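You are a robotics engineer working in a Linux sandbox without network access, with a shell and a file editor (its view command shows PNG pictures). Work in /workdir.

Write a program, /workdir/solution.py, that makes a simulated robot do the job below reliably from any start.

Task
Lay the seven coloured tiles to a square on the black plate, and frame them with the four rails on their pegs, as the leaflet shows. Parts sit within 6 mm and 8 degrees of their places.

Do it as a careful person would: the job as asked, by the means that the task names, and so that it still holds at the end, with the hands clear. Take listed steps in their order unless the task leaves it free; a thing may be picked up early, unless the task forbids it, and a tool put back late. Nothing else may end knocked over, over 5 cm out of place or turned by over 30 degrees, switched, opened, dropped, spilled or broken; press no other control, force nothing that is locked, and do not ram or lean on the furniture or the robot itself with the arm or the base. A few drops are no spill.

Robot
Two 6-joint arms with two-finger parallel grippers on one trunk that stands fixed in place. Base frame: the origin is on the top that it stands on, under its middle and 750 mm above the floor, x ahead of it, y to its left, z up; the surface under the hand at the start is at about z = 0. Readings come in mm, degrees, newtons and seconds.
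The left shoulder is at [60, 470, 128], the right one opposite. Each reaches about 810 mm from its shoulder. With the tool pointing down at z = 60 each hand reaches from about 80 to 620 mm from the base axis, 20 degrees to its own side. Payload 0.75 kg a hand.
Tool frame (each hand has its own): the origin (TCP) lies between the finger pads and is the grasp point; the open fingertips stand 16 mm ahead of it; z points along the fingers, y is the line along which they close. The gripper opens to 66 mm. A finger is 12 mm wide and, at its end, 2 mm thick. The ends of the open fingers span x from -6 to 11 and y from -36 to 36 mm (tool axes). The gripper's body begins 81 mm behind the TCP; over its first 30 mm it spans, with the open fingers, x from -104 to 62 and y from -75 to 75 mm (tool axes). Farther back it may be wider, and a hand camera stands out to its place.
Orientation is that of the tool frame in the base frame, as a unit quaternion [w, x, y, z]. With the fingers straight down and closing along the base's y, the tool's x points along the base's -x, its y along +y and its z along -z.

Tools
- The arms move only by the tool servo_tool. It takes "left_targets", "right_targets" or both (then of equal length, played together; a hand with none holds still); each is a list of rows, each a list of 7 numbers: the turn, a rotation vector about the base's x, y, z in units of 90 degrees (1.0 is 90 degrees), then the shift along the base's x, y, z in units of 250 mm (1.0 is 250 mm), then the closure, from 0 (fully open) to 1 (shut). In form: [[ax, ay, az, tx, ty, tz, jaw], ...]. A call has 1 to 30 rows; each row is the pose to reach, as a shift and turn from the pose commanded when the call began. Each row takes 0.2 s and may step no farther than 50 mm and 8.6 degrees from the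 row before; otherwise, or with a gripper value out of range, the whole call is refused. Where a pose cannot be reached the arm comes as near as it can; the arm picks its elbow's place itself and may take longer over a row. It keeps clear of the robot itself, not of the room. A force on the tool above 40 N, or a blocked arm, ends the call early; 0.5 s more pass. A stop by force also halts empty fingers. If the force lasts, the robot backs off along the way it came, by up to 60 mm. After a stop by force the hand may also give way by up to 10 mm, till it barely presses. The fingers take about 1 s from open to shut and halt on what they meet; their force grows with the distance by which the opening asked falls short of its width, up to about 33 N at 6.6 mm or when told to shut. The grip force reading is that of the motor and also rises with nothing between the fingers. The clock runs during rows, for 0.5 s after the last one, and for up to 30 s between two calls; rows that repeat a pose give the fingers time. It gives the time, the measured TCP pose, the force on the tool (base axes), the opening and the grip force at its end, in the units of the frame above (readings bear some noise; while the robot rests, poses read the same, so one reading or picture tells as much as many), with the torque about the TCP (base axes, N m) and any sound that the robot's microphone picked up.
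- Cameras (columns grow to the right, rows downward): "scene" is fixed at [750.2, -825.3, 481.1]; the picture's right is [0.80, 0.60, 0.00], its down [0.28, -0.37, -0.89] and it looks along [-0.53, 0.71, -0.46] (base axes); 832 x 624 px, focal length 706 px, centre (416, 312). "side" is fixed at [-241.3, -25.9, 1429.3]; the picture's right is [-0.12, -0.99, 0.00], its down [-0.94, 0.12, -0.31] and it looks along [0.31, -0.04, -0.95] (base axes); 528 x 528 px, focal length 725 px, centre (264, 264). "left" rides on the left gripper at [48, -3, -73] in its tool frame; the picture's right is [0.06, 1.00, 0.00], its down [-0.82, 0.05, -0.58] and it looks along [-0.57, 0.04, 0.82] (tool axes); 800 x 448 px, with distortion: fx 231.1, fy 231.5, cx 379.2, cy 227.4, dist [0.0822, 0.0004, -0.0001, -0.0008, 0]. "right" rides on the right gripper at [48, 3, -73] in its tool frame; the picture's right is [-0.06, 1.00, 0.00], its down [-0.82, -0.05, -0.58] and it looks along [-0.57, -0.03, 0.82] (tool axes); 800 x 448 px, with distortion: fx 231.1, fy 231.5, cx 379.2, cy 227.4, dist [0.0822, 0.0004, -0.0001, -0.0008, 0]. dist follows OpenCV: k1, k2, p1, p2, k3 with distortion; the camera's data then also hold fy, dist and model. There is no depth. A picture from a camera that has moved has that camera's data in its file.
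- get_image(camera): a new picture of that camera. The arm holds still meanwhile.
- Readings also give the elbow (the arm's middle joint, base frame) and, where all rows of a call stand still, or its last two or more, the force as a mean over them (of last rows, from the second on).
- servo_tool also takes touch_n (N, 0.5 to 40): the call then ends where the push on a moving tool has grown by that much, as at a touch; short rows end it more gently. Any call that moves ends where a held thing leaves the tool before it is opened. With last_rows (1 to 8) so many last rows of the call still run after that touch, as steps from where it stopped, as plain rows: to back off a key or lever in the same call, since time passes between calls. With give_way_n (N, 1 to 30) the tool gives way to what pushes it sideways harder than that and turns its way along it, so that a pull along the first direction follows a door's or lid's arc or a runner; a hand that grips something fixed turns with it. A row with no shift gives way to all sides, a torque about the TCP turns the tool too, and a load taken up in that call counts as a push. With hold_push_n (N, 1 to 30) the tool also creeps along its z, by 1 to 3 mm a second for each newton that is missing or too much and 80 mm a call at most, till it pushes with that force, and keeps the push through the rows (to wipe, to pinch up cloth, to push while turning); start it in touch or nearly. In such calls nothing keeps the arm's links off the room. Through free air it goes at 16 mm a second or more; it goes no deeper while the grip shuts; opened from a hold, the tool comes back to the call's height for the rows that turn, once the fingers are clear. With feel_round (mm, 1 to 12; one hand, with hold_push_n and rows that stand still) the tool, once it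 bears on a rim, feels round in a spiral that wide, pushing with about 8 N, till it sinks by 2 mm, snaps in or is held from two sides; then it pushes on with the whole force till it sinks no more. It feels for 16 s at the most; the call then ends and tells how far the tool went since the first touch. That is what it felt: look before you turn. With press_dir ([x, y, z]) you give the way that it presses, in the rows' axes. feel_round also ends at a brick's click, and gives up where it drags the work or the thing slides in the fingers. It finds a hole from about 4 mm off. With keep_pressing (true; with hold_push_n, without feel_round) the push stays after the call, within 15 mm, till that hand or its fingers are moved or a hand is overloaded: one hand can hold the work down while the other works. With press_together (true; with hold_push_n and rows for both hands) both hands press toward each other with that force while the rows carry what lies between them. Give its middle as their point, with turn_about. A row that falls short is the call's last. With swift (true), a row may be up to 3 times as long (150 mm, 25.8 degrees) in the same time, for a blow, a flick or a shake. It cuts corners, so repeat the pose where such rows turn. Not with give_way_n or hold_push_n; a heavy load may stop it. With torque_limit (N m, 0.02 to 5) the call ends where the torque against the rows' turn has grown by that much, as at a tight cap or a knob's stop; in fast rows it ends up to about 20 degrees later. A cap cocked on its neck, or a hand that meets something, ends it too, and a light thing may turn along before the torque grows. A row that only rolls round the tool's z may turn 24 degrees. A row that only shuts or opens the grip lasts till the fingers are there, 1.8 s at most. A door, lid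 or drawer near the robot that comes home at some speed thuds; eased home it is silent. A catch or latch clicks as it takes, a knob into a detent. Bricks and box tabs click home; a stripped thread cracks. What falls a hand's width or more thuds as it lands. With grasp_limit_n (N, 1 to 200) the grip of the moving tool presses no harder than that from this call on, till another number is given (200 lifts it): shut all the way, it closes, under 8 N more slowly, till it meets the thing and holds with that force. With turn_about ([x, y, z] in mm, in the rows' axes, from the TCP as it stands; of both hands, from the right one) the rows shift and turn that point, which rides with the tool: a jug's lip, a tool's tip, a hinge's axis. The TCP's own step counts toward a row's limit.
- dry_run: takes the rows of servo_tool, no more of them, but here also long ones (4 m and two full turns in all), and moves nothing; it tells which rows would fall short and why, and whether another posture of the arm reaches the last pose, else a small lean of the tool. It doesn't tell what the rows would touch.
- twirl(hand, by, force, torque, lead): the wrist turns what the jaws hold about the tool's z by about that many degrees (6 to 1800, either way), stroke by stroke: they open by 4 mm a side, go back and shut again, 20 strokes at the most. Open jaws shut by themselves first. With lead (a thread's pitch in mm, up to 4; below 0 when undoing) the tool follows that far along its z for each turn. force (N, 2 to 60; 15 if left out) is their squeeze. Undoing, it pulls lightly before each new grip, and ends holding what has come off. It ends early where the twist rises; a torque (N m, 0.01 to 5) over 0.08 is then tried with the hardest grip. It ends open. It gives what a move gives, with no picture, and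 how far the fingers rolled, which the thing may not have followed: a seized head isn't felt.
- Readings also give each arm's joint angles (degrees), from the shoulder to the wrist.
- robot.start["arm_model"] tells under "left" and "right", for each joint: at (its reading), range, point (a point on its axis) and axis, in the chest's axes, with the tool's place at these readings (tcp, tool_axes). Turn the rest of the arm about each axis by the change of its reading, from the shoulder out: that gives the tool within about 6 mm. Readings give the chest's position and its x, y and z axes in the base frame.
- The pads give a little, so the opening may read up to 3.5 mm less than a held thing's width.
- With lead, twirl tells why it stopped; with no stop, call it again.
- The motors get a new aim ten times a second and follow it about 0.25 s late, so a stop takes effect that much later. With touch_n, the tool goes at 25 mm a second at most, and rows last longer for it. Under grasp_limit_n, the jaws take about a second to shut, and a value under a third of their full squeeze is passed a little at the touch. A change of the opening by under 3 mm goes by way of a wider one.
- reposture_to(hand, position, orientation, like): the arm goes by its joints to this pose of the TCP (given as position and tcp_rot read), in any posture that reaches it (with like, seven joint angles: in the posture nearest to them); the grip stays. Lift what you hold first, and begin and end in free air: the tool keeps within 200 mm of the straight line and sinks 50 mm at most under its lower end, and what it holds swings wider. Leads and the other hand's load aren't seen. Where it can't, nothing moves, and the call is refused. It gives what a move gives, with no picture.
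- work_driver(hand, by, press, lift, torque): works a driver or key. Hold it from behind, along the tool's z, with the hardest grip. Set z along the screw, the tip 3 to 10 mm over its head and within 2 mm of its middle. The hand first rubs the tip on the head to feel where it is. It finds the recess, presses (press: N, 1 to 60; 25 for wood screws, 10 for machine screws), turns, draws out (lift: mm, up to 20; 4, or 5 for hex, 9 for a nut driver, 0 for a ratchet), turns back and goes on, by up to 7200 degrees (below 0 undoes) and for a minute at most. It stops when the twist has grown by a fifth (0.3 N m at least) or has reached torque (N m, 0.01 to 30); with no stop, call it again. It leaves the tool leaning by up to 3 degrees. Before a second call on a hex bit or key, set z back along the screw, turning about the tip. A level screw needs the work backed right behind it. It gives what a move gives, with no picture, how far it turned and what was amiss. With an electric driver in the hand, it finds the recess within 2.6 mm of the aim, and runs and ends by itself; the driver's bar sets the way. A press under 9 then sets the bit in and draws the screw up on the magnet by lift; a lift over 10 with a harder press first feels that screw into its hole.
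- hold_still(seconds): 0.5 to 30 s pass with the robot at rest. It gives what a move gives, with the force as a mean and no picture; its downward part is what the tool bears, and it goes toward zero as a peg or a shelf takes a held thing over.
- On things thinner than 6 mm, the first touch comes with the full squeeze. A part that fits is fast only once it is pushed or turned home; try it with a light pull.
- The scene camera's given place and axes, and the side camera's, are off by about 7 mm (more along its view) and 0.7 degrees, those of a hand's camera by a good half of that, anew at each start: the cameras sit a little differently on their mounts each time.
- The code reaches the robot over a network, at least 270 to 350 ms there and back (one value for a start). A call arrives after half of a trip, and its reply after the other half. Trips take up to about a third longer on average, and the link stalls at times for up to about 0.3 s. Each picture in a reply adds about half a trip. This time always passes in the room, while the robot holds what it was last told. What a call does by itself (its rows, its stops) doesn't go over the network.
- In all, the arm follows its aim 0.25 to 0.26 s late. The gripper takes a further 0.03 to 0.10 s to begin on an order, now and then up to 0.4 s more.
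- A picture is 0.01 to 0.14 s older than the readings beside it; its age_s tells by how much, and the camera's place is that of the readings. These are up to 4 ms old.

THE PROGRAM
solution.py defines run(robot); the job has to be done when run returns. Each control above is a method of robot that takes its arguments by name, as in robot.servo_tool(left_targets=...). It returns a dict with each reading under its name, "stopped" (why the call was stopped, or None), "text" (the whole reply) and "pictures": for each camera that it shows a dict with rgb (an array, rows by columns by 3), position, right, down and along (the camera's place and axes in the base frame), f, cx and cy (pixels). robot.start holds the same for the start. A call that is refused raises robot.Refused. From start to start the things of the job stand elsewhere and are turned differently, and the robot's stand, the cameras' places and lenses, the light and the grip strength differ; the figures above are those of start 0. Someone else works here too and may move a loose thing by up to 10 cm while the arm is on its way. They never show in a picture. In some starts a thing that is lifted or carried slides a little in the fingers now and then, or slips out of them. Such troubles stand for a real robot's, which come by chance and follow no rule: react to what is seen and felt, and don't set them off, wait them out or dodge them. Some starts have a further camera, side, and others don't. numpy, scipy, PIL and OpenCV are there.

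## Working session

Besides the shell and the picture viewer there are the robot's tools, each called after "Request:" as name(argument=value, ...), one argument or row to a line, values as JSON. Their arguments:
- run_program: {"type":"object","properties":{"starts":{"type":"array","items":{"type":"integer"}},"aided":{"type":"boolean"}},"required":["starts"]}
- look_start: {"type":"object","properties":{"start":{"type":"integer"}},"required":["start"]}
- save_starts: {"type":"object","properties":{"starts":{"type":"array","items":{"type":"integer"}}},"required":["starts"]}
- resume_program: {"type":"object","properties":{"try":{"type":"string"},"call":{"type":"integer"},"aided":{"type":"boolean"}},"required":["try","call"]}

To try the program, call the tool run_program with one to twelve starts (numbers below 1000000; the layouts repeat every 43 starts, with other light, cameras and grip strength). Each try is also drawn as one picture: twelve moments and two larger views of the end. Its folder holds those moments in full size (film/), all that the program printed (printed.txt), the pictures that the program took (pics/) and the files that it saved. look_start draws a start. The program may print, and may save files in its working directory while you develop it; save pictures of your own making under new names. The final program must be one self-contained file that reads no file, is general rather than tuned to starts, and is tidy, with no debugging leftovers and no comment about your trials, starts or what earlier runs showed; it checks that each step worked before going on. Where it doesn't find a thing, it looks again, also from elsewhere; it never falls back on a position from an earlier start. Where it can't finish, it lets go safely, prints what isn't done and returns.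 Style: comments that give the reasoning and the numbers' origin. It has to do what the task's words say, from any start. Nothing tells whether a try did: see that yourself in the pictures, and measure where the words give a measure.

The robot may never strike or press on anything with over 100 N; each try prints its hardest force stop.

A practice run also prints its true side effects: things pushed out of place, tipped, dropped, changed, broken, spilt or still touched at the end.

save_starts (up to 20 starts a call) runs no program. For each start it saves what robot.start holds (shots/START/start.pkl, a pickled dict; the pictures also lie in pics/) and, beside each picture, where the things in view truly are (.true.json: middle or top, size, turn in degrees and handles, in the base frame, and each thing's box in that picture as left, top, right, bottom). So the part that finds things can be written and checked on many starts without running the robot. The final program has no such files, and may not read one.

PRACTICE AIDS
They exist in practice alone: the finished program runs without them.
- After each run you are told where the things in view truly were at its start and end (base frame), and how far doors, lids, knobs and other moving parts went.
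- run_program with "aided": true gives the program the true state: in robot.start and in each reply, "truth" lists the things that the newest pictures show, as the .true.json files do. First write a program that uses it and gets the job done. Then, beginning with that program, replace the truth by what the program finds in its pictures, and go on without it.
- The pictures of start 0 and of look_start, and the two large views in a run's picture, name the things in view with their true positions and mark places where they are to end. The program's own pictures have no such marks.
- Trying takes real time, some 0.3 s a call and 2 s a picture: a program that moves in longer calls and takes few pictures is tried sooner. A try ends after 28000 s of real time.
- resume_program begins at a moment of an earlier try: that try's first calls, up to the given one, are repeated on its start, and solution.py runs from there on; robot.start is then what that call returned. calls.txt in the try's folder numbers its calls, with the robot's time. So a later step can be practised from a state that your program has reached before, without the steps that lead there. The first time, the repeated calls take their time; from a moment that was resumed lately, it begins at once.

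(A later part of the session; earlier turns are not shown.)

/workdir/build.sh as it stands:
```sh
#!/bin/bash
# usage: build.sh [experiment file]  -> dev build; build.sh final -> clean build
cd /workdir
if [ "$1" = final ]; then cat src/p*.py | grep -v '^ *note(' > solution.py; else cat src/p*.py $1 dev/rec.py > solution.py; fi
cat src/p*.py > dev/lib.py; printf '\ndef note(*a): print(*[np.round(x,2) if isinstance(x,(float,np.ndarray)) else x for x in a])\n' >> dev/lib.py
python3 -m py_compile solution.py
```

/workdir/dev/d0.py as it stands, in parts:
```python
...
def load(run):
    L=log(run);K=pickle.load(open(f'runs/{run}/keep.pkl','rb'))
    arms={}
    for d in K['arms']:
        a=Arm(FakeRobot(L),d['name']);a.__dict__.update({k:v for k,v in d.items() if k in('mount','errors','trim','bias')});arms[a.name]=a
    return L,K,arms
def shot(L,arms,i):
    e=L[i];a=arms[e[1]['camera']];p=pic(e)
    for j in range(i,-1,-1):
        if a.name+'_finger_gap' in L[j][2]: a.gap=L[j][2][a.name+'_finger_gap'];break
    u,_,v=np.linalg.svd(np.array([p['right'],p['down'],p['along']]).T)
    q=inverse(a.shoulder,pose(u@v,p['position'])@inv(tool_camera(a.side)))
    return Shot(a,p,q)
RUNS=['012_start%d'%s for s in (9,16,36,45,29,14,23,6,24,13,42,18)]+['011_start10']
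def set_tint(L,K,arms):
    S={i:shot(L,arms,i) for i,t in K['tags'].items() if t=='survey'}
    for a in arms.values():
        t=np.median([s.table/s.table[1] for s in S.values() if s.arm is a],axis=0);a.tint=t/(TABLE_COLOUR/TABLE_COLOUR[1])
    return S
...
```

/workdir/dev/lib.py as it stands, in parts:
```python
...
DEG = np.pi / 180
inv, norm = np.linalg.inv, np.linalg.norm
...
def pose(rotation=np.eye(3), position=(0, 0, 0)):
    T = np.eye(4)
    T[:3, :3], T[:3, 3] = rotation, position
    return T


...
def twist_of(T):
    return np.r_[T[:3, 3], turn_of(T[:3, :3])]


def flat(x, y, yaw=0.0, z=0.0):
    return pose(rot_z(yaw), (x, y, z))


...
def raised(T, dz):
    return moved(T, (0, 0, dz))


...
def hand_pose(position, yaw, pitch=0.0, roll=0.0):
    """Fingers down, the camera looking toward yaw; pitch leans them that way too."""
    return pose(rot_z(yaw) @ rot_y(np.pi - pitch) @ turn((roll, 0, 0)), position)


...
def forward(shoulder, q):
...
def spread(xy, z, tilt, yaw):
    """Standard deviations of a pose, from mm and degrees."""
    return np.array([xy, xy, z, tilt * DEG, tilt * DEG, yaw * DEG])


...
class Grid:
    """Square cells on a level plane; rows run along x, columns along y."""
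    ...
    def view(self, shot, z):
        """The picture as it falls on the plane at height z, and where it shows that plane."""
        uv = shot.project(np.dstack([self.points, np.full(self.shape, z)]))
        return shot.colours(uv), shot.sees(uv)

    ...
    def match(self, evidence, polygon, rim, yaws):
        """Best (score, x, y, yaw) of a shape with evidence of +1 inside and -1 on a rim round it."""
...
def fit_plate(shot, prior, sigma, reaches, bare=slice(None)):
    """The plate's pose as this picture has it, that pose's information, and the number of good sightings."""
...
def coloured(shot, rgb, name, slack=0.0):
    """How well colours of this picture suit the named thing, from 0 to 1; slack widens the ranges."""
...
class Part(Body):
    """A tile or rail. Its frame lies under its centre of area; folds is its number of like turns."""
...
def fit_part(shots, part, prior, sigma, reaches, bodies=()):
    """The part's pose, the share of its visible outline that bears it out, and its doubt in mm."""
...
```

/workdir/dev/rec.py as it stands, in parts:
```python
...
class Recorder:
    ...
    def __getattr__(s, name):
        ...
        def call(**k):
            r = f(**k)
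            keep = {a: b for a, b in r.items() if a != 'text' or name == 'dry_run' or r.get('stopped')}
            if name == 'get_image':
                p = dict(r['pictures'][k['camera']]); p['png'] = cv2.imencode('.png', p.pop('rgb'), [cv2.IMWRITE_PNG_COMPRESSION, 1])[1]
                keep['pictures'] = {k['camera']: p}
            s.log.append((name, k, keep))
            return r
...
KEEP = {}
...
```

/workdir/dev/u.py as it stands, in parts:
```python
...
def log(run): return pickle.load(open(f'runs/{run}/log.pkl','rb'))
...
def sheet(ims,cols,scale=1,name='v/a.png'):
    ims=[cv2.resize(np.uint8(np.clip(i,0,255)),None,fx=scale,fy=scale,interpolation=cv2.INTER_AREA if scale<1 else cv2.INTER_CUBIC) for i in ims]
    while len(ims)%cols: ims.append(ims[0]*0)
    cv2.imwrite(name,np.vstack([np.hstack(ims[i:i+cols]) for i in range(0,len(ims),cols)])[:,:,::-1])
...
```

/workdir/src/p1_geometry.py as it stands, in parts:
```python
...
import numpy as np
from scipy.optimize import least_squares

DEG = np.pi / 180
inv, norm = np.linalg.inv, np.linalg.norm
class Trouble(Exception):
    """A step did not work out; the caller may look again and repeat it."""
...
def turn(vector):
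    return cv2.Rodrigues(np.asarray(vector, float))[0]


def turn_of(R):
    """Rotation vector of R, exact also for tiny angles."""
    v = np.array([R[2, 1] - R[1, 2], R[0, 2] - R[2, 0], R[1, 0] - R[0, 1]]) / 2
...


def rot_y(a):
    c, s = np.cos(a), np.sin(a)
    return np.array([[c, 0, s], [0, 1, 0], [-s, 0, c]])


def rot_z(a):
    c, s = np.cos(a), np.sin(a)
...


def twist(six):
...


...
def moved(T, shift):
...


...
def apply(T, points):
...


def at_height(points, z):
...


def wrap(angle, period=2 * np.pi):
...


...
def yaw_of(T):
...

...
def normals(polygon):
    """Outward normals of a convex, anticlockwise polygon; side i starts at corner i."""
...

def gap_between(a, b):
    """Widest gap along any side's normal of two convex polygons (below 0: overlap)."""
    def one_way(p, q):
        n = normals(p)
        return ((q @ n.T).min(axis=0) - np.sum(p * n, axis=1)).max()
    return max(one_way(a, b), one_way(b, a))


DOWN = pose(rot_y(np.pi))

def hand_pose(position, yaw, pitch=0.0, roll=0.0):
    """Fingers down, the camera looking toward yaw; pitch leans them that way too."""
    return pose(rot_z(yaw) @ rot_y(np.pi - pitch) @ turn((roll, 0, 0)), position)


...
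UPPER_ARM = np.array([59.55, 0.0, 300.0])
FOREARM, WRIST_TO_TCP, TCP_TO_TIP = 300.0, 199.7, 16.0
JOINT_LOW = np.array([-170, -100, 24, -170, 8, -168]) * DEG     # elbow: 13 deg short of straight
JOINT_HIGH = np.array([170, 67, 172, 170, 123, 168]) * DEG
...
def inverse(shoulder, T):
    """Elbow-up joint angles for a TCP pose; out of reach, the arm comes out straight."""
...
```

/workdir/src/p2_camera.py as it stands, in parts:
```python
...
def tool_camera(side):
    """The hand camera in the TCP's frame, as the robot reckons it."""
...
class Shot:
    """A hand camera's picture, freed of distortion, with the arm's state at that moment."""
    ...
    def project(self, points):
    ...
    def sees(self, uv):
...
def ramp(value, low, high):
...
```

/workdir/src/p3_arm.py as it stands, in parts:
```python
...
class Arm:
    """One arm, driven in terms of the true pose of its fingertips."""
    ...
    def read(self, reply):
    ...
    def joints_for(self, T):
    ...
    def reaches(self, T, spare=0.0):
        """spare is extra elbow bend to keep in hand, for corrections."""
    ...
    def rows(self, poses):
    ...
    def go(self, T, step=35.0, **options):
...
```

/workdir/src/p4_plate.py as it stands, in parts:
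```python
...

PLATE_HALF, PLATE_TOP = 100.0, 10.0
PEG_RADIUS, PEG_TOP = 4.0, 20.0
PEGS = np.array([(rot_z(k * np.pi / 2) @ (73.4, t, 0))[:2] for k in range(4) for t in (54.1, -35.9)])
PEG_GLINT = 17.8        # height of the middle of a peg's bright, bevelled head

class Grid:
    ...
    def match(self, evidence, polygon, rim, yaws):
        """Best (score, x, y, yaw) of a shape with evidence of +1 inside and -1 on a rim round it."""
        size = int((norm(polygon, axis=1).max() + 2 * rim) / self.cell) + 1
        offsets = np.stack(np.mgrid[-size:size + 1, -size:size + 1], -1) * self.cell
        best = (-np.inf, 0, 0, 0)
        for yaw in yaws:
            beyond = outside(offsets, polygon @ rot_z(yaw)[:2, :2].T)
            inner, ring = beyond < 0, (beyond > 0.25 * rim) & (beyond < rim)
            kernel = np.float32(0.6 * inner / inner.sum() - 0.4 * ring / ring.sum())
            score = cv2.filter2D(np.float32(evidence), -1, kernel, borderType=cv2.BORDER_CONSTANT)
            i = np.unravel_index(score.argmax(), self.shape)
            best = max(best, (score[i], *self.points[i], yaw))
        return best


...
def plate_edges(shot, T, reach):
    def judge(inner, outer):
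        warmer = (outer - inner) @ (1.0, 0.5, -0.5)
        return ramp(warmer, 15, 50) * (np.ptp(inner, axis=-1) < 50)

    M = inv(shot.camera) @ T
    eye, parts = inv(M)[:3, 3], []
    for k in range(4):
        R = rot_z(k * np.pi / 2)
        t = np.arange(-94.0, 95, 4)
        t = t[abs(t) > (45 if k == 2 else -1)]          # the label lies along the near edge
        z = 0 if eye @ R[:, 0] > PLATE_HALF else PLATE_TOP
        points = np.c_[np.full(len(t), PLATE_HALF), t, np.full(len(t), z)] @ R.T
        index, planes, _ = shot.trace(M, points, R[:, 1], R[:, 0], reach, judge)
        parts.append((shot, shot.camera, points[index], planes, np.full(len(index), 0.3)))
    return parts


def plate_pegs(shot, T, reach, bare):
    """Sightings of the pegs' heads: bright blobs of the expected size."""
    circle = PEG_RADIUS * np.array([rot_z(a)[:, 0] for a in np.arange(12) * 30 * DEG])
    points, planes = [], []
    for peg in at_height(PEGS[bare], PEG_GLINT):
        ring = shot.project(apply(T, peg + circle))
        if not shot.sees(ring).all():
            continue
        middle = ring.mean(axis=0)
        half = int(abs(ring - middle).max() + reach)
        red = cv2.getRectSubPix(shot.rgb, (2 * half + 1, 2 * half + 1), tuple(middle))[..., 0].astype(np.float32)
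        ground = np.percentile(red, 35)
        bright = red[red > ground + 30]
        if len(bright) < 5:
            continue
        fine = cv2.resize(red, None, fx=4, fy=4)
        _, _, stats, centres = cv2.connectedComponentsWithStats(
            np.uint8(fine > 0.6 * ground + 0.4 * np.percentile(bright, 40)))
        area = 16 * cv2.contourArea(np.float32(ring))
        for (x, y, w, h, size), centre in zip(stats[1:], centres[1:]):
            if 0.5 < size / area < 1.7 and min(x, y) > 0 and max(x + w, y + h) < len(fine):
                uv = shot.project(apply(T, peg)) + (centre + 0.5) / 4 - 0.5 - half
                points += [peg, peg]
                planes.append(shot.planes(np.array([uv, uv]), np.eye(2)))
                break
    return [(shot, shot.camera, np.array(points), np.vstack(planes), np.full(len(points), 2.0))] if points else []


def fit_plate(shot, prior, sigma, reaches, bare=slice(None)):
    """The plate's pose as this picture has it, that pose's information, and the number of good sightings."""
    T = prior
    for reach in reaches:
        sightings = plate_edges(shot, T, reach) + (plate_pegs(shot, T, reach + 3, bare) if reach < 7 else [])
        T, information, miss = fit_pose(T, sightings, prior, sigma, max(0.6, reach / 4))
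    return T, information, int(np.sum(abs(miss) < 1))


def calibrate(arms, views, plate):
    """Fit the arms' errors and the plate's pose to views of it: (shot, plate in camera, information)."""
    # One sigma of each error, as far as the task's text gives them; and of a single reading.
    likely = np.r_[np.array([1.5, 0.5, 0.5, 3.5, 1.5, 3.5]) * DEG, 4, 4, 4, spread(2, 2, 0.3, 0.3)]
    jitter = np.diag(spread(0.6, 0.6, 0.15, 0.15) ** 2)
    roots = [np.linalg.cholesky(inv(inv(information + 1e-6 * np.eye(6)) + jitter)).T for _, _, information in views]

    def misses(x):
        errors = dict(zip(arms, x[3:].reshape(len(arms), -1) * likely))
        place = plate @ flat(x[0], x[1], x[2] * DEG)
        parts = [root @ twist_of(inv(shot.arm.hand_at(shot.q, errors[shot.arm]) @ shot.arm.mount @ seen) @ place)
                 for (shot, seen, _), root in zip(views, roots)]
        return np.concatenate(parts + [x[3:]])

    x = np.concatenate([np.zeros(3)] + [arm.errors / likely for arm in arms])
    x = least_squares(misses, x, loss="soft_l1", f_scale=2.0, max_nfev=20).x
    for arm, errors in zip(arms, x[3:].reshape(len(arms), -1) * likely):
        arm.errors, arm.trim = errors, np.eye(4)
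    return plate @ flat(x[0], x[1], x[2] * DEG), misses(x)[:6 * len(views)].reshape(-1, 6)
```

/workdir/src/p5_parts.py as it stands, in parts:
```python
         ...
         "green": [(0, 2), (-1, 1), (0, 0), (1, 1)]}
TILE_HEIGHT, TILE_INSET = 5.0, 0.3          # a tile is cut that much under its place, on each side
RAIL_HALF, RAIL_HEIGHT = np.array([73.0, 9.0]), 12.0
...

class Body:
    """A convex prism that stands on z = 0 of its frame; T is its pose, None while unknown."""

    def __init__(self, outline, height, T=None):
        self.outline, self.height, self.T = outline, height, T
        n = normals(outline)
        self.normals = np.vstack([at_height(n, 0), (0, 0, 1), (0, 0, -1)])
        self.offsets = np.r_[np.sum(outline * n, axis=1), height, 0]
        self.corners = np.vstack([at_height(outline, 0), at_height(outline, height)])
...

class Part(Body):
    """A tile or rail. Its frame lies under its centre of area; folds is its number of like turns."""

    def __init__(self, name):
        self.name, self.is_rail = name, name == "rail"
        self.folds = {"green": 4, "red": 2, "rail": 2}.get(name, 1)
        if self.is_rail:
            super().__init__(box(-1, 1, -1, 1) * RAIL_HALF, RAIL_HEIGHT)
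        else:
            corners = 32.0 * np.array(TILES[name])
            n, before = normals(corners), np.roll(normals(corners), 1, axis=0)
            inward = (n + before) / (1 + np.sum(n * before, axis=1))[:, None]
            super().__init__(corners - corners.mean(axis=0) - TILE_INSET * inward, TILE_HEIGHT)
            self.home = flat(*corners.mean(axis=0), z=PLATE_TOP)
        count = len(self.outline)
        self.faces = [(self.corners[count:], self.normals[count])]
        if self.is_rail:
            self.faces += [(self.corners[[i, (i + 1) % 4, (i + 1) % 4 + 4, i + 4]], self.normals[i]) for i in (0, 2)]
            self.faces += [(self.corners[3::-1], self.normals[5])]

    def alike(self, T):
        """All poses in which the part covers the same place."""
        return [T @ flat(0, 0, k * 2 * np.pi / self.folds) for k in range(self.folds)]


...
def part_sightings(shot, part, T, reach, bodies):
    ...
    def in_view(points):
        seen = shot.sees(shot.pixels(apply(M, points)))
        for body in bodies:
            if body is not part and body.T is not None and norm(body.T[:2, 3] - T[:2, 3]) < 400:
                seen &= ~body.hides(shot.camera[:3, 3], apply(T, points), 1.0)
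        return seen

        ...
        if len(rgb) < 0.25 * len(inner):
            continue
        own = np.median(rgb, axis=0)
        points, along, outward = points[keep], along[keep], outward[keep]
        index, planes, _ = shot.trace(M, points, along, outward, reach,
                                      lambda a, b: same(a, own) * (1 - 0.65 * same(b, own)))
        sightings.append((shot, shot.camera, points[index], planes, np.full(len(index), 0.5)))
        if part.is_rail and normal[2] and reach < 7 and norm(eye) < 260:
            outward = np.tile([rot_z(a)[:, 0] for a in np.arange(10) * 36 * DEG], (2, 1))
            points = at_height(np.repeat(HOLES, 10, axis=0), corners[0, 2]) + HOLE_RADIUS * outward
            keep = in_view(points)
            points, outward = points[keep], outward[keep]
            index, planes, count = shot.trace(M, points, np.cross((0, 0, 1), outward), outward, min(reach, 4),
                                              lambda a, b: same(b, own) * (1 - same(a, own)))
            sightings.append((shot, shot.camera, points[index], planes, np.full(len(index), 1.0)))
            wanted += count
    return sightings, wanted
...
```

```bash
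cd /workdir && cat > dev/d8.py <<'EOF'
from d0 import *
import lib
for run in RUNS[:11]:
    if '24' in run: continue
    L,K,arms=load(run);S=set_tint(L,K,arms);o=[]
    for i,t in K['tags'].items():
        if t in('p45','touch'):
            sh=shot(L,arms,i);P,info,n=fit_plate(sh,K['plate'],spread(5,5,2,2),(6,3,2));o.append('%s z%.1f n%d'%(t,P[2,3],n))
    A=[shot(L,arms,i) for i,e in enumerate(L) if e[0]=='get_image']
    for i,x in K['hover']:
        if x['name'][:3] not in('med','squ','par') or x['tilt']: continue
        sh=shot(L,arms,i);c=np.array(x['centre']);n={'med':'purple','squ':'green','par':'red'}[x['name'][:3]]
        p=Part(n);g=Grid(c[0]-100,c[0]+100,c[1]-100,c[1]+100,2.0);z=x['foot_top_z'][1]
        rgb,seen=g.view(sh,z);m=g.match(seen*(2*coloured(sh,rgb,n)-1),p.outline,6,np.arange(0,360/p.folds,6)*DEG)
        T0=flat(m[1],m[2],m[3],z-p.height);T,sup,_=fit_part([sh],p,T0,spread(6,3,1,6),(12,6,3,2))
        B=[s for s in A if s.arm is sh.arm and norm(s.camera[:3,3]-T[:3,3])<330]
        T2,sup2,_=fit_part(B,p,T,spread(6,3,1,6),(4,3,2))
        o.append('%s %.1f multi %.1f (%.2f)'%(n,T[2,3],T2[2,3],sup2))
    print(run,' | '.join(o))
EOF
python3 dev/d8.py
```

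```text
012_start9 p45 z0.1 n106 | touch z-0.1 n86 | p45 z-0.2 n114 | touch z-0.2 n89 | purple -0.6 multi -0.8 (0.52) | red -2.5 multi -2.5 (0.61)
012_start16 p45 z0.2 n113 | touch z0.4 n80 | p45 z-0.1 n105 | touch z-0.4 n82 | purple -2.9 multi -3.1 (0.96) | green -3.1 multi -2.7 (0.78) | red -2.7 multi -3.1 (0.73)
012_start36 p45 z-0.2 n111 | touch z0.1 n80 | p45 z-0.1 n108 | touch z0.2 n86 | green -3.5 multi -1.9 (0.85) | purple -3.2 multi -2.5 (0.88) | red -2.8 multi -2.0 (0.94)
012_start45 p45 z-0.1 n109 | touch z0.2 n78 | p45 z-0.3 n99 | touch z-0.2 n83 | purple -1.6 multi -4.4 (0.60) | green -3.1 multi -4.1 (0.39) | red -3.5 multi -2.2 (0.96)
012_start29 p45 z0.3 n112 | touch z0.6 n79 | p45 z-0.2 n102 | touch z0.2 n84 | purple -3.1 multi -2.9 (0.98) | green -2.9 multi -2.8 (0.83) | red -2.7 multi -2.6 (0.79)
012_start14 p45 z-0.0 n112 | touch z0.2 n74 | p45 z-0.1 n137 | touch z-0.0 n82 | green -3.6 multi -3.7 (0.98) | purple -3.8 multi -3.7 (0.75)
012_start23 p45 z-0.2 n112 | touch z0.1 n76 | p45 z-0.1 n98 | touch z0.1 n81 | purple -2.5 multi -3.1 (0.80) | red -1.9 multi -0.2 (0.65)
012_start6 p45 z0.4 n111 | touch z0.3 n78 | p45 z-0.2 n102 | touch z-0.3 n82 | purple -3.9 multi -3.2 (0.72) | green -3.6 multi -4.1 (0.74) | red -2.4 multi -2.7 (0.97)
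012_start13 p45 z0.2 n102 | touch z0.2 n85 | p45 z0.0 n126 | touch z0.1 n82 | purple -1.8 multi -2.7 (0.91) | green -2.3 multi -2.3 (0.94)
012_start42 p45 z0.3 n107 | touch z0.6 n67 | p45 z-0.1 n102 | touch z0.2 n77 | purple -3.2 multi -2.9 (0.86) | green -3.4 multi -2.4 (0.72) | red -1.4 multi -1.2 (0.56)
```

```bash
cd /workdir && sed -i "s/keep = {a: b for a, b in r.items() if a != 'text' or name == 'dry_run' or r.get('stopped')}/keep = dict(r)/" dev/rec.py && cat > dev/x4.py <<'EOF'

def run(robot):
    arms = [Arm(robot, n) for n in ("left", "right")]
    for a in arms: a.go(hand_pose((270, 440 * a.side, 210), -45 * DEG * a.side))
    KEEP['dry'] = out = []
    a = arms[1]
    def test(tag, T):
        if not a.reaches(T): out.append((tag, 'own', None)); return
        via = hand_pose((280, -250, 60), -0.0)
        Ts = [forward(a.shoulder, a.joints_for(X)) for X in (via, raised(T, 50), T)]
        r = robot.dry_run(right_targets=a.rows(Ts)); out.append((tag, r['text'], {k: v for k, v in r.items() if k not in ('text', 'pictures')}))
    for x, y in ((140, 0), (120, 0), (100, 0), (80, 0), (70, -100), (30, -120), (0, -150), (100, 60), (0, -250), (60, -300), (60, -330), (160, -380), (200, -420), (130, -350)):
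        az = np.arctan2(y + 470, x - 60)
        for d in (-150, -90, -45, 0, 45, 90, 150):
            test((x, y, d), hand_pose((x, y, 2), az + d * DEG))
EOF
./build.sh dev/x4.py
```

```text
(no output)
```

Request:
run_program(
  starts=[0],
)

```text
start 0: the program ran to its end; ended at 35 s after 100 calls; force stops 0; side effects: none; picture: runs/014_start0/film.png
truly, at the start (base frame, mm): frame rail middle [71.0, -167.0, 6.0], turned 96.0 degrees; frame rail middle [337.0, -215.0, 16.0], turned -147.0 degrees; frame rail middle [443.0, -306.0, 16.0], turned 94.0 degrees; frame rail middle [551.0, -330.0, 6.0], turned 132.0 degrees; large triangle tile middle [153.0, 252.0, 3.0], turned 89.0 degrees; large triangle tile middle [432.0, 269.0, 3.0], turned -72.0 degrees; small triangle tile middle [215.0, -282.0, 3.0], turned -86.0 degrees; small triangle tile middle [256.0, 225.0, 3.0], turned 123.0 degrees; parallelogram tile middle [238.0, -359.0, 3.0], turned -87.0 degrees; medium triangle tile middle [383.0, 126.0, 3.0], turned -90.0 degrees; square tile middle [156.0, -51.0, 3.0], turned 166.0 degrees; frame plate middle [330.0, -25.0, 11.0], turned -90.0 degrees; colour reader switch middle [335.0, -517.0, 33.0], turned to -12.0 degrees (shut -12.0, open 12.0); turntable switch middle [449.0, -520.0, 27.0], turned to -12.0 degrees (shut -12.0, open 12.0); read button middle [266.0, -517.0, 34.0], slid to -0.0 (shut 0.0, open 3.0); colour reader middle [300.0, -475.0, 14.0], turned -90.0 degrees
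truly, at the end (base frame, mm): frame rail middle [71.0, -167.0, 6.0], turned 96.0 degrees; frame rail middle [337.0, -215.0, 16.0], turned -147.0 degrees; frame rail middle [443.0, -306.0, 16.0], turned 94.0 degrees; frame rail middle [551.0, -330.0, 6.0], turned 132.0 degrees; large triangle tile middle [153.0, 252.0, 3.0], turned 89.0 degrees; large triangle tile middle [432.0, 269.0, 3.0], turned -72.0 degrees; small triangle tile middle [215.0, -282.0, 3.0], turned -86.0 degrees; small triangle tile middle [256.0, 225.0, 3.0], turned 123.0 degrees; parallelogram tile middle [238.0, -359.0, 3.0], turned -87.0 degrees; medium triangle tile middle [383.0, 126.0, 3.0], turned -90.0 degrees; square tile middle [156.0, -51.0, 3.0], turned 166.0 degrees; read button middle [266.0, -517.0, 34.0], slid to -0.0 (shut 0.0, open 3.0); colour reader middle [300.0, -475.0, 14.0], turned -90.0 degrees; colour reader switch middle [335.0, -517.0, 33.0], turned to -12.0 degrees (shut -12.0, open 12.0); tangram tray middle [275.0, 425.0, 5.0], turned -90.0 degrees; wooden cube middle [395.0, 515.0, 15.0], turned -55.0 degrees
truly, parts that move: colour reader switch turns from -12 (shut) to 12 (open) degrees: -12 at the start, -12 to -12 on the way, -12 at the end; turntable switch turns from -12 (shut) to 12 (open) degrees: -12 at the start, -12 to -12 on the way, -12 at the end; read button slides from 0 (shut) to 3 (open) mm: -0 at the start, -0 to -0 on the way, -0 at the end
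```

```bash
cd /workdir && python3 - <<'EOF'
import pickle,collections,re
K=pickle.load(open('runs/014_start0/keep.pkl','rb'))
D=collections.defaultdict(list);txt={}
for tag,t,d in K['dry']:
    key=re.sub(r'[-\d.]+','#',t)[:300];txt.setdefault(key,(len(txt),t,d))
    m=re.findall(r'(\d+) mm',t)
    D[tag[:2]].append(f'{tag[2]}:{txt[key][0]}'+(f'({",".join(m)})' if m else ''))
for k,v in D.items(): print(k,*v)
for k,(i,t,d) in txt.items(): print(i,t[:500],list(d) if d else '')
EOF
```

```text
(140, 0) -150:0 -90:0 -45:0 0:0 45:0 90:0 150:1(0)
(120, 0) -150:0 -90:0 -45:0 0:0 45:0 90:2(0) 150:1(0)
(100, 0) -150:2(0) -90:0 -45:0 0:2(0) 45:0 90:3(0) 150:4(0)
(80, 0) -150:5(0) -90:2(0) -45:5(0) 0:5(0) 45:5(0) 90:3(0) 150:6(0)
(70, -100) -150:0 -90:0 -45:0 0:0 45:2(0) 90:0 150:1(0)
(30, -120) -150:0 -90:0 -45:0 0:2(0) 45:0 90:0 150:1(0)
(0, -150) -150:0 -90:0 -45:0 0:0 45:0 90:0 150:1(0)
(100, 60) -150:0 -90:0 -45:0 0:0 45:0 90:0 150:1(0)
(0, -250) -150:0 -90:0 -45:0 0:0 45:0 90:0 150:1(0)
(60, -300) -150:0 -90:2(0) -45:0 0:0 45:2(0) 90:2(0) 150:1(0)
(60, -330) -150:3(0) -90:7(0) -45:2(0) 0:0 45:7(0) 90:7(0) 150:4(0)
(160, -380) -150:3(0) -90:7(0) -45:7(0) 0:2(0) 45:7(0) 90:7(0) 150:7(0)
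(200, -420) -150:2(0) -90:7(0) -45:2(0) 0:0 45:3(0) 90:7(0) 150:2(0)
(130, -350) -150:2(0) -90:7(0) -45:7(0) 0:8(0) 45:2(0) 90:7(0) 150:3(0)
0 every row is in reach ['stopped', 'every row is in reach']
1 right hand would fall short: row 2, 3 (row 2: joint 6 at its end (1 is at the shoulder); short by 65.0 mm and 29.0 degrees; another posture of the arm reaches the last pose) ['stopped', 'right hand would fall short']
2 right hand would fall short: row 3 (row 3: the arm would meet the robot's body; short by 5.0 mm and 0.0 degrees; no clear posture reaches the last pose from here; it does with the tool turned by [-15.0, 2.0, 0.0] degrees about the base axes) ['stopped', 'right hand would fall short']
3 right hand would fall short: row 2, 3 (row 2: the arm would meet the robot's body; short by 5.0 mm and 3.0 degrees; no clear posture reaches the last pose from here; it does with the tool turned by [-10.0, 11.0, 0.0] degrees about the base axes) ['stopped', 'right hand would fall short']
4 right hand would fall short: row 2, 3 (row 2: joint 6 at its end (1 is at the shoulder); short by 70.0 mm and 28.0 degrees; no clear posture reaches the last pose from here; it does with the tool turned by [9.0, 12.0, 0.0] degrees about the base axes) ['stopped', 'right hand would fall short']
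5 right hand would fall short: row 3 (row 3: the arm would meet the robot's body; short by 50.0 mm and 0.0 degrees; no clear posture reaches the last pose from here) ['stopped', 'right hand would fall short']
6 right hand would fall short: row 2, 3 (row 2: joint 6 at its end (1 is at the shoulder); short by 73.0 mm and 27.0 degrees; no clear posture reaches the last pose from here) ['stopped', 'right hand would fall short']
7 right hand would fall short: row 2, 3 (row 2: the arm would meet the robot's body; short by 32.0 mm and 0.0 degrees; no clear posture reaches the last pose from here) ['stopped', 'right hand would fall short']
8 right hand would fall short: row 3 (row 3: the arm would meet the robot's body; short by 11.0 mm and 0.0 degrees; another posture of the arm reaches the last pose) ['stopped', 'right hand would fall short']
```

```bash
cd /workdir && python3 - <<'EOF'
import json,glob,numpy as np
for s in range(43):
    th={}
    for f in glob.glob(f'shots/{s}/pics/*.true.json'):
        for x in json.load(open(f))['things']:
            if 'size' in x: th[x['name'],tuple(x['centre'])]=x
    o=[];n=0
    pl=[x for x in th.values() if x['name']=='frame plate'][0]['centre']
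    for x in th.values():
        if 'tile' not in x['name'] and x['name']!='frame rail': continue
        n+=1
        c=np.array(x['centre'][:2]);r=min(np.hypot(c[0]-60,c[1]-470),np.hypot(c[0]-60,c[1]+470));p=np.hypot(*c)
        tag='base' if r<225 else 'pole' if p<140 else 'far' if r>545 else 'behind' if c[0]>pl[0]+190 else ''
        if tag: o.append(f"{tag}:{x['name'][:7]}({c[0]:.0f},{c[1]:.0f}|{x['yaw']:.0f}) r{r:.0f}")
    if o or n!=11: print(s,n,pl[:2],*o)
EOF
```

```text
0 11 [330.0, -25.0] behind:frame r(551,-330|132) r511 base:paralle(238,-359|-87) r210
1 11 [330.0, -25.0] base:large t(118,268|31) r210 base:small t(179,-371|-9) r155 pole:square (107,-12|-28) r460
2 11 [330.0, 25.0] base:large t(219,315|-96) r222
3 11 [280.0, 25.0] base:large t(133,272|-59) r211 pole:small t(121,0|127) r474 pole:square (89,22|-66) r449
4 11 [330.0, 75.0] pole:frame r(91,45|92) r426 base:large t(109,253|-34) r222 base:small t(244,360|134) r214Traceback (most recent call last):
  File "<stdin>", line 8, in <module>
IndexError: list index out of range
```

```bash
cd /workdir && python3 - <<'EOF'
import json,glob,numpy as np
for s in range(4,43):
    th={}
    for f in glob.glob(f'shots/{s}/pics/*.true.json'):
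        for x in json.load(open(f))['things']:
            if 'size' in x: th[x['name'],tuple(x['centre'])]=x
    o=[];n=0
    pl=([x for x in th.values() if x['name']=='frame plate']+[{'centre':[280,999]}])[0]['centre']
    for x in th.values():
        if 'tile' not in x['name'] and x['name']!='frame rail': continue
        n+=1
        c=np.array(x['centre'][:2]);r=min(np.hypot(c[0]-60,c[1]-470),np.hypot(c[0]-60,c[1]+470));p=np.hypot(*c)
        tag='base' if r<200 else 'pole' if p<125 else 'far' if r>545 else 'behind' if c[0]>pl[0]+190 else ''
        if tag: o.append(f"{tag}:{x['name'][:3]}({c[0]:.0f},{c[1]:.0f}|{x['yaw']:.0f})r{r:.0f}")
    if o or n!=11: print(s,n,'%d,%d'%tuple(pl[:2]),*o)
EOF
```

```text
4 11 330,75 pole:fra(91,45|92)r426
5 11 280,999 behind:fra(520,-343|-13)r477 pole:sma(94,-42|-35)r429
6 11 330,75 base:lar(192,359|124)r172
7 11 330,75 behind:fra(535,-242|78)r527 base:lar(141,334|59)r158 far:sma(603,335|-15)r560
8 11 280,-25 base:par(134,-326|-133)r162
9 11 280,25 pole:fra(84,-89|-103)r382 base:lar(129,307|1)r177 pole:squ(112,29|-172)r444
12 11 280,-75 base:par(108,-289|177)r187 pole:squ(87,-50|68)r421
13 11 280,-75 pole:sma(100,32|-66)r440 base:par(141,-355|-65)r141
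14 11 330,25 behind:fra(547,-236|10)r540 base:par(152,-323|159)r173
15 11 330,-25 pole:fra(93,-36|77)r435
18 11 330,25 behind:lar(524,337|-135)r483
19 11 330,75 base:lar(109,327|-80)r151
20 11 330,25 base:fra(109,-302|-58)r175
21 11 330,125 base:lar(215,417|-119)r164
22 11 330,75 base:lar(195,346|-19)r183
24 11 330,75 base:lar(135,285|-51)r200
25 11 280,25 behind:fra(494,-286|37)r471 base:lar(115,280|106)r198 pole:squ(108,-2|-16)r470
26 11 330,75 behind:fra(527,-253|-139)r515 far:sma(595,332|77)r553
27 11 330,25 behind:fra(552,-257|-179)r536
28 11 280,25 base:lar(187,325|-89)r193 base:par(41,-304|-123)r167
30 11 330,125 base:lar(160,355|-87)r152
31 11 330,75 behind:fra(544,-256|180)r529 pole:fra(114,14|105)r459
34 11 280,999 far:fra(588,-319|-47)r549 base:sma(174,-327|-178)r183 behind:med(551,245|68)r540
36 11 330,75 base:lar(118,287|32)r192
37 11 330,-25 base:fra(84,-330|152)r142
39 11 280,25 pole:fra(25,-113|151)r359 base:lar(89,293|-18)r179 behind:sma(534,282|33)r510 base:par(49,-288|-22)r182
41 11 330,-25 far:fra(598,-346|-40)r552
42 11 330,75 far:fra(465,5|99)r617 behind:lar(538,377|105)r487
```

```bash
cd /workdir && cat > dev/d9.py <<'EOF'
from d0 import *
from scipy.spatial.transform import Rotation as Ro
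for run in RUNS[:4]:
    L,K,arms=load(run)
    for n,a in arms.items():
        A=[];B=[];C=[]
        for i,e in enumerate(L):
            if e[0]=='get_image' and e[1]['camera']==n and n+'_position' in L[i-1][2]:
                r=L[i-1][2];q=shot(L,arms,i).q;T=forward(a.shoulder,q)
                w=r[n+'_tcp_rot'];P=pose(Ro.from_quat([*w[1:],w[0]]).as_matrix(),r[n+'_position'])
                a.bias=np.zeros(6);a.read(r)
                A.append(twist_of(inv(P)@T)/[1,1,1,DEG,DEG,DEG]);B.append(twist_of(inv(forward(a.shoulder,a.q+0))@T)/[1,1,1,DEG,DEG,DEG]);C.append((q-a.q)/DEG)
        A,B,C=map(np.array,(A,B,C));print(run,n,'pose mean',A.mean(0),'sd',A.std(0),'| joints sd',B.std(0),C.mean(0))
print(L[5][2]['text'][:600])  if 'text' in L[5][2] else None
EOF
python3 dev/d9.py; python3 - <<'EOF'
import pickle
L=pickle.load(open('/workdir/runs/014_start0/log.pkl','rb'));print(L[1][2]['text']);print(L[1][2].keys())
EOF
```

```text
012_start9 left pose mean [ 0.11 -0.04 -0.16 -0.11  0.03 -0.02] sd [0.45 0.28 0.3  0.07 0.1  0.09] | joints sd [0.46 0.29 0.44 0.08 0.1  0.08] [-0.08 -0.02  0.01  0.13 -0.04 -0.21]
012_start9 right pose mean [ 1.04 -0.25 -0.29  0.07 -0.03 -0.11] sd [0.6  0.82 0.34 0.09 0.09 0.1 ] | joints sd [0.65 0.74 0.38 0.1  0.1  0.11] [-0.07 -0.28  0.36 -0.03 -0.22 -0.13]
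012_start16 left pose mean [ 0.1  -0.21 -0.2   0.03 -0.    0.02] sd [0.48 0.28 0.33 0.09 0.11 0.08] | joints sd [0.44 0.31 0.32 0.07 0.08 0.11] [-0.04 -0.03  0.01 -0.02 -0.02 -0.05]
012_start16 right pose mean [ 1.26 -0.12 -0.08 -0.02  0.01  0.03] sd [0.83 0.87 0.38 0.07 0.11 0.07] | joints sd [0.73 0.9  0.45 0.05 0.09 0.06] [-0.05 -0.34  0.57  0.   -0.25  0.  ]
012_start36 left pose mean [-0.14  0.23 -0.12 -0.01 -0.02  0.02] sd [0.42 0.36 0.29 0.08 0.09 0.07] | joints sd [0.52 0.38 0.34 0.07 0.09 0.09] [ 0.03  0.03 -0.04  0.01 -0.05 -0.01]
012_start36 right pose mean [-0.1  -1.01  0.    0.05  0.01 -0.01] sd [0.82 0.74 0.25 0.06 0.08 0.05] | joints sd [0.86 0.85 0.42 0.07 0.06 0.05] [-0.15  0.12 -0.19 -0.03  0.01 -0.11]
012_start45 left pose mean [ 0.58  0.07 -0.33 -0.03  0.02  0.05] sd [0.39 0.41 0.36 0.05 0.08 0.09] | joints sd [0.41 0.54 0.35 0.05 0.08 0.08] [ 0.02 -0.12  0.13  0.01  0.   -0.01]
012_start45 right pose mean [ 0.32  1.02  0.48  0.04 -0.02 -0.01] sd [1.13 0.6  0.29 0.08 0.08 0.1 ] | joints sd [1.21 0.63 0.41 0.11 0.07 0.08] [ 0.22 -0.09  0.22 -0.03 -0.21  0.25]
clock: 3.3
left_position: [270.1, 438.4, 232.2]
left_tcp_rot: [-0.003, 0.381, 0.924, -0.013]
left_wrist_force: [4.8, -1.2, 2.0]
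left_moment: [0.04, -0.18, 0.0]
left_finger_gap: 65.9
left_grip_force: 0.0
left_joint angles: [7.3, -27.3, 0.0, 115.4, 1.3, 92.7, -37.6]
left_elbow: [-23.9, 481.0, 421.8]
right_position: [368.6, -449.7, 309.1]
right_tcp_rot: [-0.008, -0.001, 1.0, 0.0]
right_wrist_force: [-1.2, -1.0, -0.5]
right_moment: [0.04, -0.02, 0.05]
right_finger_gap: 65.9
right_grip_force: 0.1
right_joint angles: [3.7, -7.1, 0.0, 82.5, 0.1, 105.5, 3.6]
right_elbow: [81.9, -469.2, 433.2]
left joints allow a turn about the tool's z of: [130.0, -210.0]
chest position: [-0.1, 0.1, 128.0]
chest axes: [[1.0, 0.0, 0.0], [0.0, 1.0, 0.0], [0.0, 0.0, 1.0]]
dict_keys(['stopped', 'text', 'clock', 'left_position', 'left_tcp_rot', 'left_wrist_force', 'left_moment', 'left_finger_gap', 'left_grip_force', 'left_joint angles', 'left_elbow', 'right_position', 'right_tcp_rot', 'right_wrist_force', 'right_moment', 'right_finger_gap', 'right_grip_force', 'right_joint angles', 'right_elbow', "left joints allow a turn about the tool's z of", 'chest position', 'chest axes', 'pictures'])
```

```bash
cd /workdir && python3 - <<'EOF'
p='src/p1_geometry.py';s=open(p).read()
a=s.index('def gap_between');b=s.index('DOWN = pose')
s=s[:a]+'''def gap_between(a, b, shifts=np.zeros(2)):
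    """Gap between two convex polygons (below 0: overlap), for each shift of the first."""
    n = np.vstack([-normals(a), normals(b)])
    return ((a @ n.T).min(axis=0) - (b @ n.T).max(axis=0) + shifts @ n.T).max(axis=-1)


def hull(points):
    return cv2.convexHull(np.float32(points[:, :2]))[:, 0].astype(float)


def ring(radius, count):
    return radius * np.array([rot_z(a)[:2, 0] for a in np.arange(count) * 2 * np.pi / count])


class Body:
    """A convex prism that stands on z = 0 of its frame; T is its pose, None while unknown."""

    def __init__(self, outline, height, T=None):
        self.outline, self.height, self.T = outline, height, T
        n = normals(outline)
        self.normals = np.vstack([at_height(n, 0), (0, 0, 1), (0, 0, -1)])
        self.offsets = np.r_[np.sum(outline * n, axis=1), height, 0]
        self.corners = np.vstack([at_height(outline, 0), at_height(outline, height)])

    def beyond(self, points):
        """How far points lie beyond each face."""
        return apply(inv(self.T), points) @ self.normals.T - self.offsets

    def hides(self, eye, points):
        """Whether the body, grown sideways by a millimetre, lies between the eye and each point."""
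        start, end = (self.beyond(p) - (self.normals[:, 2] == 0) for p in (eye, points))
        t = start / np.where(abs(start - end) < 1e-9, 1e-9, start - end)
        enter = np.where(start > end, t, 0).max(axis=-1).clip(0)
        leave = np.where(start <= end, t, 1).min(axis=-1)
        return (enter < leave) & (enter < 0.985)

    @property
    def footprint(self):
        return hull(apply(self.T, self.corners))

    @property
    def top(self):
        return apply(self.T, self.corners)[:, 2].max()

    @property
    def middle(self):
        return apply(self.T, (0, 0, self.height / 2))


'''+s[b:]
s=s.replace("from scipy.optimize import least_squares\n","from scipy.optimize import least_squares\nfrom scipy.spatial.transform import Rotation\n")
s=s.replace('''def rot_y(a):''','''def rot_x(a):
    return turn((a, 0, 0))


def rot_y(a):''').replace("@ turn((roll, 0, 0))","@ rot_x(roll)")
open(p,'w').write(s)

p='src/p5_parts.py';s=open(p).read()
a=s.index('class Body');b=s.index('class Part')
s=s[:a]+s[b:]
s=s.replace("body.hides(shot.camera[:3, 3], apply(T, points), 1.0)","body.hides(shot.camera[:3, 3], apply(T, points))")
s=s.replace("np.tile([rot_z(a)[:, 0] for a in np.arange(10) * 36 * DEG], (2, 1))","np.tile(at_height(ring(1, 10), 0), (2, 1))")
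s=s.replace("TILE_INSET = 5.0, 0.3 ","TILE_INSET = 5.0, 0.2 ")
open(p,'w').write(s)

p='src/p4_plate.py';s=open(p).read()
s=s.replace("PLATE_HALF, PLATE_TOP = 100.0, 10.0","PLATE_HALF, PLATE_FOOT, PLATE_TOP = 100.0, 2.0, 12.0").replace("PEG_TOP = 4.0, 20.0","PEG_TOP = 4.0, 22.0").replace("PEG_GLINT = 17.8","PEG_GLINT = 19.8").replace("z = 0 if eye","z = PLATE_FOOT if eye")
s=s.replace("circle = PEG_RADIUS * np.array([rot_z(a)[:, 0] for a in np.arange(12) * 30 * DEG])","circle = at_height(ring(PEG_RADIUS, 12), 0)")
a=s.index('def plate_pegs');b=s.index('def fit_plate')
import re
s=s[:a]+re.sub(r'\bring\b(?!\()','rim',s[a:b])+s[b:]
s=s.replace("inner, ring = ","inner, border = ").replace("0.4 * ring / ring.sum()","0.4 * border / border.sum()")
open(p,'w').write(s)
EOF
cat > src/p3_arm.py <<'EOF'


# ---------------------------------------------------------------------- arms

OPEN = 66.0
# Friction lets a joint rest this far short of its command, with the wrist 500 mm out.
JOINT_PLAY = np.array([0.16, 1.0, 0.54, 0.24, 0.29, 0.22]) * DEG
STROKE = 35.0       # a descent this long, slowing down, ends within about 0.6 mm of where it last did


class Arm:
    """One arm, driven in terms of the true pose of its fingertips."""

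    def __init__(self, robot, name):
        self.robot, self.name = robot, name
        self.side = 1 if name == "left" else -1
        self.shoulder = np.array([60.0, 470.0 * self.side, 128.0])
        self.mount = flat(-2.0, 0, 0, -TCP_TO_TIP - 1.5) @ tool_camera(self.side)
        self.tint = np.ones(3)          # the camera's colour cast
        self.errors = np.zeros(15)      # 6 joint zeros, 3 of the foot's place, 6 of the tip's pose
        self.bias = np.zeros(6)         # joint angles behind the camera's pose, less those read
        self.heading = np.zeros(6)      # each joint's last direction
        self.read(robot.start)
        self.command = forward(self.shoulder, self.q + self.lead(self.q))
        self.jaw = 1 - min(self.gap / OPEN, 1.0)

    def read(self, reply):
        w, *xyz = reply[self.name + "_tcp_rot"]
        tcp = pose(Rotation.from_quat([*xyz, w]).as_matrix(), reply[self.name + "_position"])
        self.q = inverse(self.shoulder, tcp) + self.bias
        self.gap = reply[self.name + "_finger_gap"]
        self.force = np.array(reply[self.name + "_wrist_force"])

    def hand_at(self, q, errors=None):
        e = self.errors if errors is None else errors
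        return forward(self.shoulder + e[6:9], q + e[:6]) @ flat(2.0, 0, 0, TCP_TO_TIP) @ twist(e[9:])

    @property
    def hand(self):
        return self.hand_at(self.q)

    def joints_for(self, T):
        e = self.errors
        return inverse(self.shoulder + e[6:9], T @ inv(flat(2.0, 0, 0, TCP_TO_TIP) @ twist(e[9:]))) - e[:6]

    def reaches(self, T):
        q = self.joints_for(T)
        return bool(np.all(q > JOINT_LOW) and np.all(q < JOINT_HIGH))

    def bearing(self, point):
        return np.arctan2(*(point[:2] - self.shoulder[:2])[::-1])

    def lead(self, q):
        """How far each joint's command has to be ahead: its sag under gravity and its friction."""
        lever = ((rot_y(q[1]) @ UPPER_ARM)[0] + FOREARM * np.sin(q[1] + q[2])) / 500
        sag = np.array([0, -1.14 * lever, -0.27 * np.sin(q[1] + q[2]), 0, 0, 0]) * DEG
        return sag + self.heading * JOINT_PLAY * (1, max(1.2 * lever - 0.2, 0.3), 1, 1, 1, 1)

    def rows(self, poses):
        return [[*map(float, turn_of(T[:3, :3] @ self.command[:3, :3].T) / (90 * DEG)),
                 *map(float, (T[:3, 3] - self.command[:3, 3]) / 250), float(self.jaw)] for T in poses]

    def send(self, targets, **options):
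        """Command TCP poses, cut into rows of a legal length. Returns why it stopped, if it did."""
        poses, last = [], self.command
        for T in targets:
            shift, swing = T[:3, 3] - last[:3, 3], turn_of(T[:3, :3] @ last[:3, :3].T)
            count = int(max(norm(shift) / 49, norm(swing) / (8.4 * DEG))) + 1
            poses += [pose(turn(swing * k) @ last[:3, :3], last[:3, 3] + shift * k)
                      for k in np.arange(1, count + 1) / count]
            last = T
        for i in range(0, len(poses), 20):      # 20 rows turn by less than 180 degrees
            reply = self.robot.servo_tool(**{self.name + "_targets": self.rows(poses[i:i + 20])}, **options)
            self.command = poses[i:i + 20][-1]
            self.read(reply)
            if reply["stopped"]:
                self.heading = np.zeros(6)
                self.settle(1.0)
                return reply["stopped"]
        return None

    def settle(self, trust):
        """Rows count from a command that is never reported: infer it from where the arm rests."""
        inferred = forward(self.shoulder, self.q + self.lead(self.q))
        self.command = self.command @ twist(trust * twist_of(inv(self.command) @ inferred))

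    def follow(self, path, trust=1.0, **options):
        """Go through joint angles; trust says how much of the final miss is taken as lasting."""
        targets, before = [], self.q
        for q in path:
            self.heading = np.clip(self.heading + (q - before) / (0.15 * DEG), -1, 1)
            aim = q + self.lead(q)
            aim[2] = max(aim[2], JOINT_LOW[2] - 5 * DEG)
            targets.append(forward(self.shoulder, aim))
            before = q
        stopped = self.send(targets, **options)
        self.settle(trust)
        return stopped

    def line(self, A, B, step):
        """Poses along the straight line from A to B, turning the way that the wrist can."""
        def split(T):
            yaw, bearing = yaw_of(T @ DOWN), self.bearing(T[:3, 3])
            return np.r_[T[:3, 3], bearing + wrap(yaw - bearing), turn_of((rot_z(yaw) @ DOWN[:3, :3]).T @ T[:3, :3])]
        a, b = split(A), split(B)
        count = int(max(norm((b - a)[:3]) / step, norm((b - a)[3:]) / (7 * DEG))) + 1
        return [pose(rot_z(v[3]) @ DOWN[:3, :3] @ turn(v[4:]), v[:3]) for v in np.linspace(a, b, count + 1)[1:]]

    def go(self, *poses, step=35.0, **options):
        path = sum((self.line(A, B, step) for A, B in zip((self.hand,) + poses, poses)), [])
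        return self.follow([self.joints_for(T) for T in path], **options)

    def rise(self, height):
        """Straight up, gently at first, since the fingers may be close beside something."""
        hand = self.hand
        return self.follow([self.joints_for(raised(hand, k * height)) for k in (0.08, 0.25, 0.6, 1)], trust=0.5)

    def land(self, T, trust, **options):
        """Come down on T, with every joint arriving from the same side each time. Returns the miss."""
        q = self.joints_for(T)
        # Shoulder and elbow both have to move well, else one of them sticks.
        change = q - self.joints_for(raised(T, 5))
        share = np.clip(change[2] / change[1], 0.5, 2)
        back = (forward(self.shoulder, q - 0.01 * np.array([0, 1, share, 0, -1 - share, 0]))
                - forward(self.shoulder, q))[:3, 3]
        back *= STROKE / back[2]
        down = [self.joints_for(moved(T, k * back)) for k in (1, 0.74, 0.5, 0.3, 0.15, 0.06, 0)]
        aside = np.array([1, 0, 0, 1.5, 0, 1.5]) * DEG
        hand = self.hand
        climb = T[2, 3] + STROKE - hand[2, 3]
        up = [self.joints_for(raised(hand, k * climb)) for k in ((0.2, 0.6, 1) if climb > 22 else ())]
        stopped = self.follow(up + [down[0] - aside, down[0] - aside / 2] + down, trust, **options)
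        if stopped:
            raise Trouble(f"the {self.name} hand was stopped on its way down: {stopped}")
        return self.hand[:3, 3] - T[:3, 3]

    def aim_gap(self, gap):
        """The opening to ask for in the rows to come."""
        self.jaw = float(np.clip(1 - gap / OPEN, 0, 1))

    def set_gap(self, gap, **options):
        self.aim_gap(gap)
        return self.send([self.command], **options)

    def would_reach(self, poses):
        """The robot's own word on whether it can pass through these poses without meeting itself."""
        rows = self.rows([forward(self.shoulder, self.joints_for(T)) for T in poses])
        return "fall short" not in self.robot.dry_run(**{self.name + "_targets": rows})["text"]

    def look(self):
        picture = self.robot.get_image(camera=self.name)["pictures"][self.name]
        u, _, v = np.linalg.svd(np.array([picture["right"], picture["down"], picture["along"]]).T)
        q = inverse(self.shoulder, pose(u @ v, picture["position"]) @ inv(tool_camera(self.side)))
        # The picture's pose is steadier than the readings, and has a zero of its own.
        self.bias = self.bias + 0.4 * (q - self.q)
        self.q = q
        return Shot(self, picture, q)
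EOF
sed -i 's/arm.errors, arm.trim = errors, np.eye(4)/arm.errors = errors/' src/p4_plate.py
./build.sh dev/x4.py
python3 - <<'EOF'
p='/workdir/dev/d0.py';s=open(p).read()
s=s.replace("arms[a.name]=a\n","arms[a.name]=a\n        if run<'014': a.errors=a.errors+np.eye(15)[8]*2\n")
open(p,'w').write(s)
EOF
cat > dev/d10.py <<'EOF'
from d0 import *
from scipy.optimize import minimize
ims=[]
for run in RUNS[:6]:
    L,K,arms=load(run);S=set_tint(L,K,arms);P=K['plate']
    shots=[shot(L,arms,i) for i,e in enumerate(L[:62]) if e[0]=='get_image']
    ev=[cv2.GaussianBlur(np.float32(ramp(np.ptp(s.rgb/s.arm.tint,axis=2)/(s.rgb.max(axis=2)+1.),.25,.15)*ramp(s.rgb.max(axis=2),110,150)),(0,0),1) for s in shots]
    def frame(x): return flat(P[0,3]+x[0],P[1,3]+x[1],x[2]*DEG)@pose(rot_y(x[3]*DEG))
    def pts(x,d):
        w,h=x[4],x[5]
        return np.array([(0,y,d) for y in np.linspace(-w+10,w-10,40)]+[(0,s*(w-d),z) for s in(-1,1) for z in np.linspace(10,h-10,30)]+[(0,y,h-d) for y in np.linspace(-w+10,w-10,20)])
    def score(x,ds=(2,5)):
        T=frame(x);t=0
        for s,e in zip(shots,ev):
            for d in ds:
                a,b=s.project(apply(T,pts(x,d))),s.project(apply(T,pts(x,-d)));k=s.sees(a)&s.sees(b)
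                f=lambda uv:cv2.remap(e,np.float32(uv[None]),None,cv2.INTER_LINEAR)[0]
                t+=np.sum((f(a)-f(b))*k)
        return -t
    x=np.array([170,0,0,25,210,297.])
    for it in range(3):
      for k,r in ((0,30),(1,80),(3,8),(2,4),(4,8),(5,30)):
        c=[x+np.eye(6)[k]*v for v in np.linspace(-r,r,21)/(1+it*1.5)];x=min(c,key=lambda v:score(v,(2,6) if it else (4,10)))
    print(run,x,score(x))
    for s in (shots[2],shots[14]):
        im=s.rgb.copy();uv=s.project(apply(frame(x),pts(x,0)))
        for p in uv: cv2.circle(im,tuple(np.int32(p)),2,(255,0,0),-1)
        ims.append(im)
sheet(ims[:6],2,.8)
EOF
python3 dev/d10.py
```

```text
012_start9 [171.8  -16.    -0.34  26.72 210.88 250.5 ] -906.50867
012_start16 [174.8  -34.    -0.16  28.12 210.4  252.75] -954.58826
012_start36 [179.   -21.2    1.14  27.84 210.68 255.  ] -1119.8232
012_start45 [171.2  -16.    -0.1   27.4  211.   254.25] -861.8707
012_start29 [179.45 -16.    -0.16  28.4  211.92 253.5 ] -1003.4672
012_start14 [171.2  -16.     0.8   27.2  211.36 255.75] -806.6531
```

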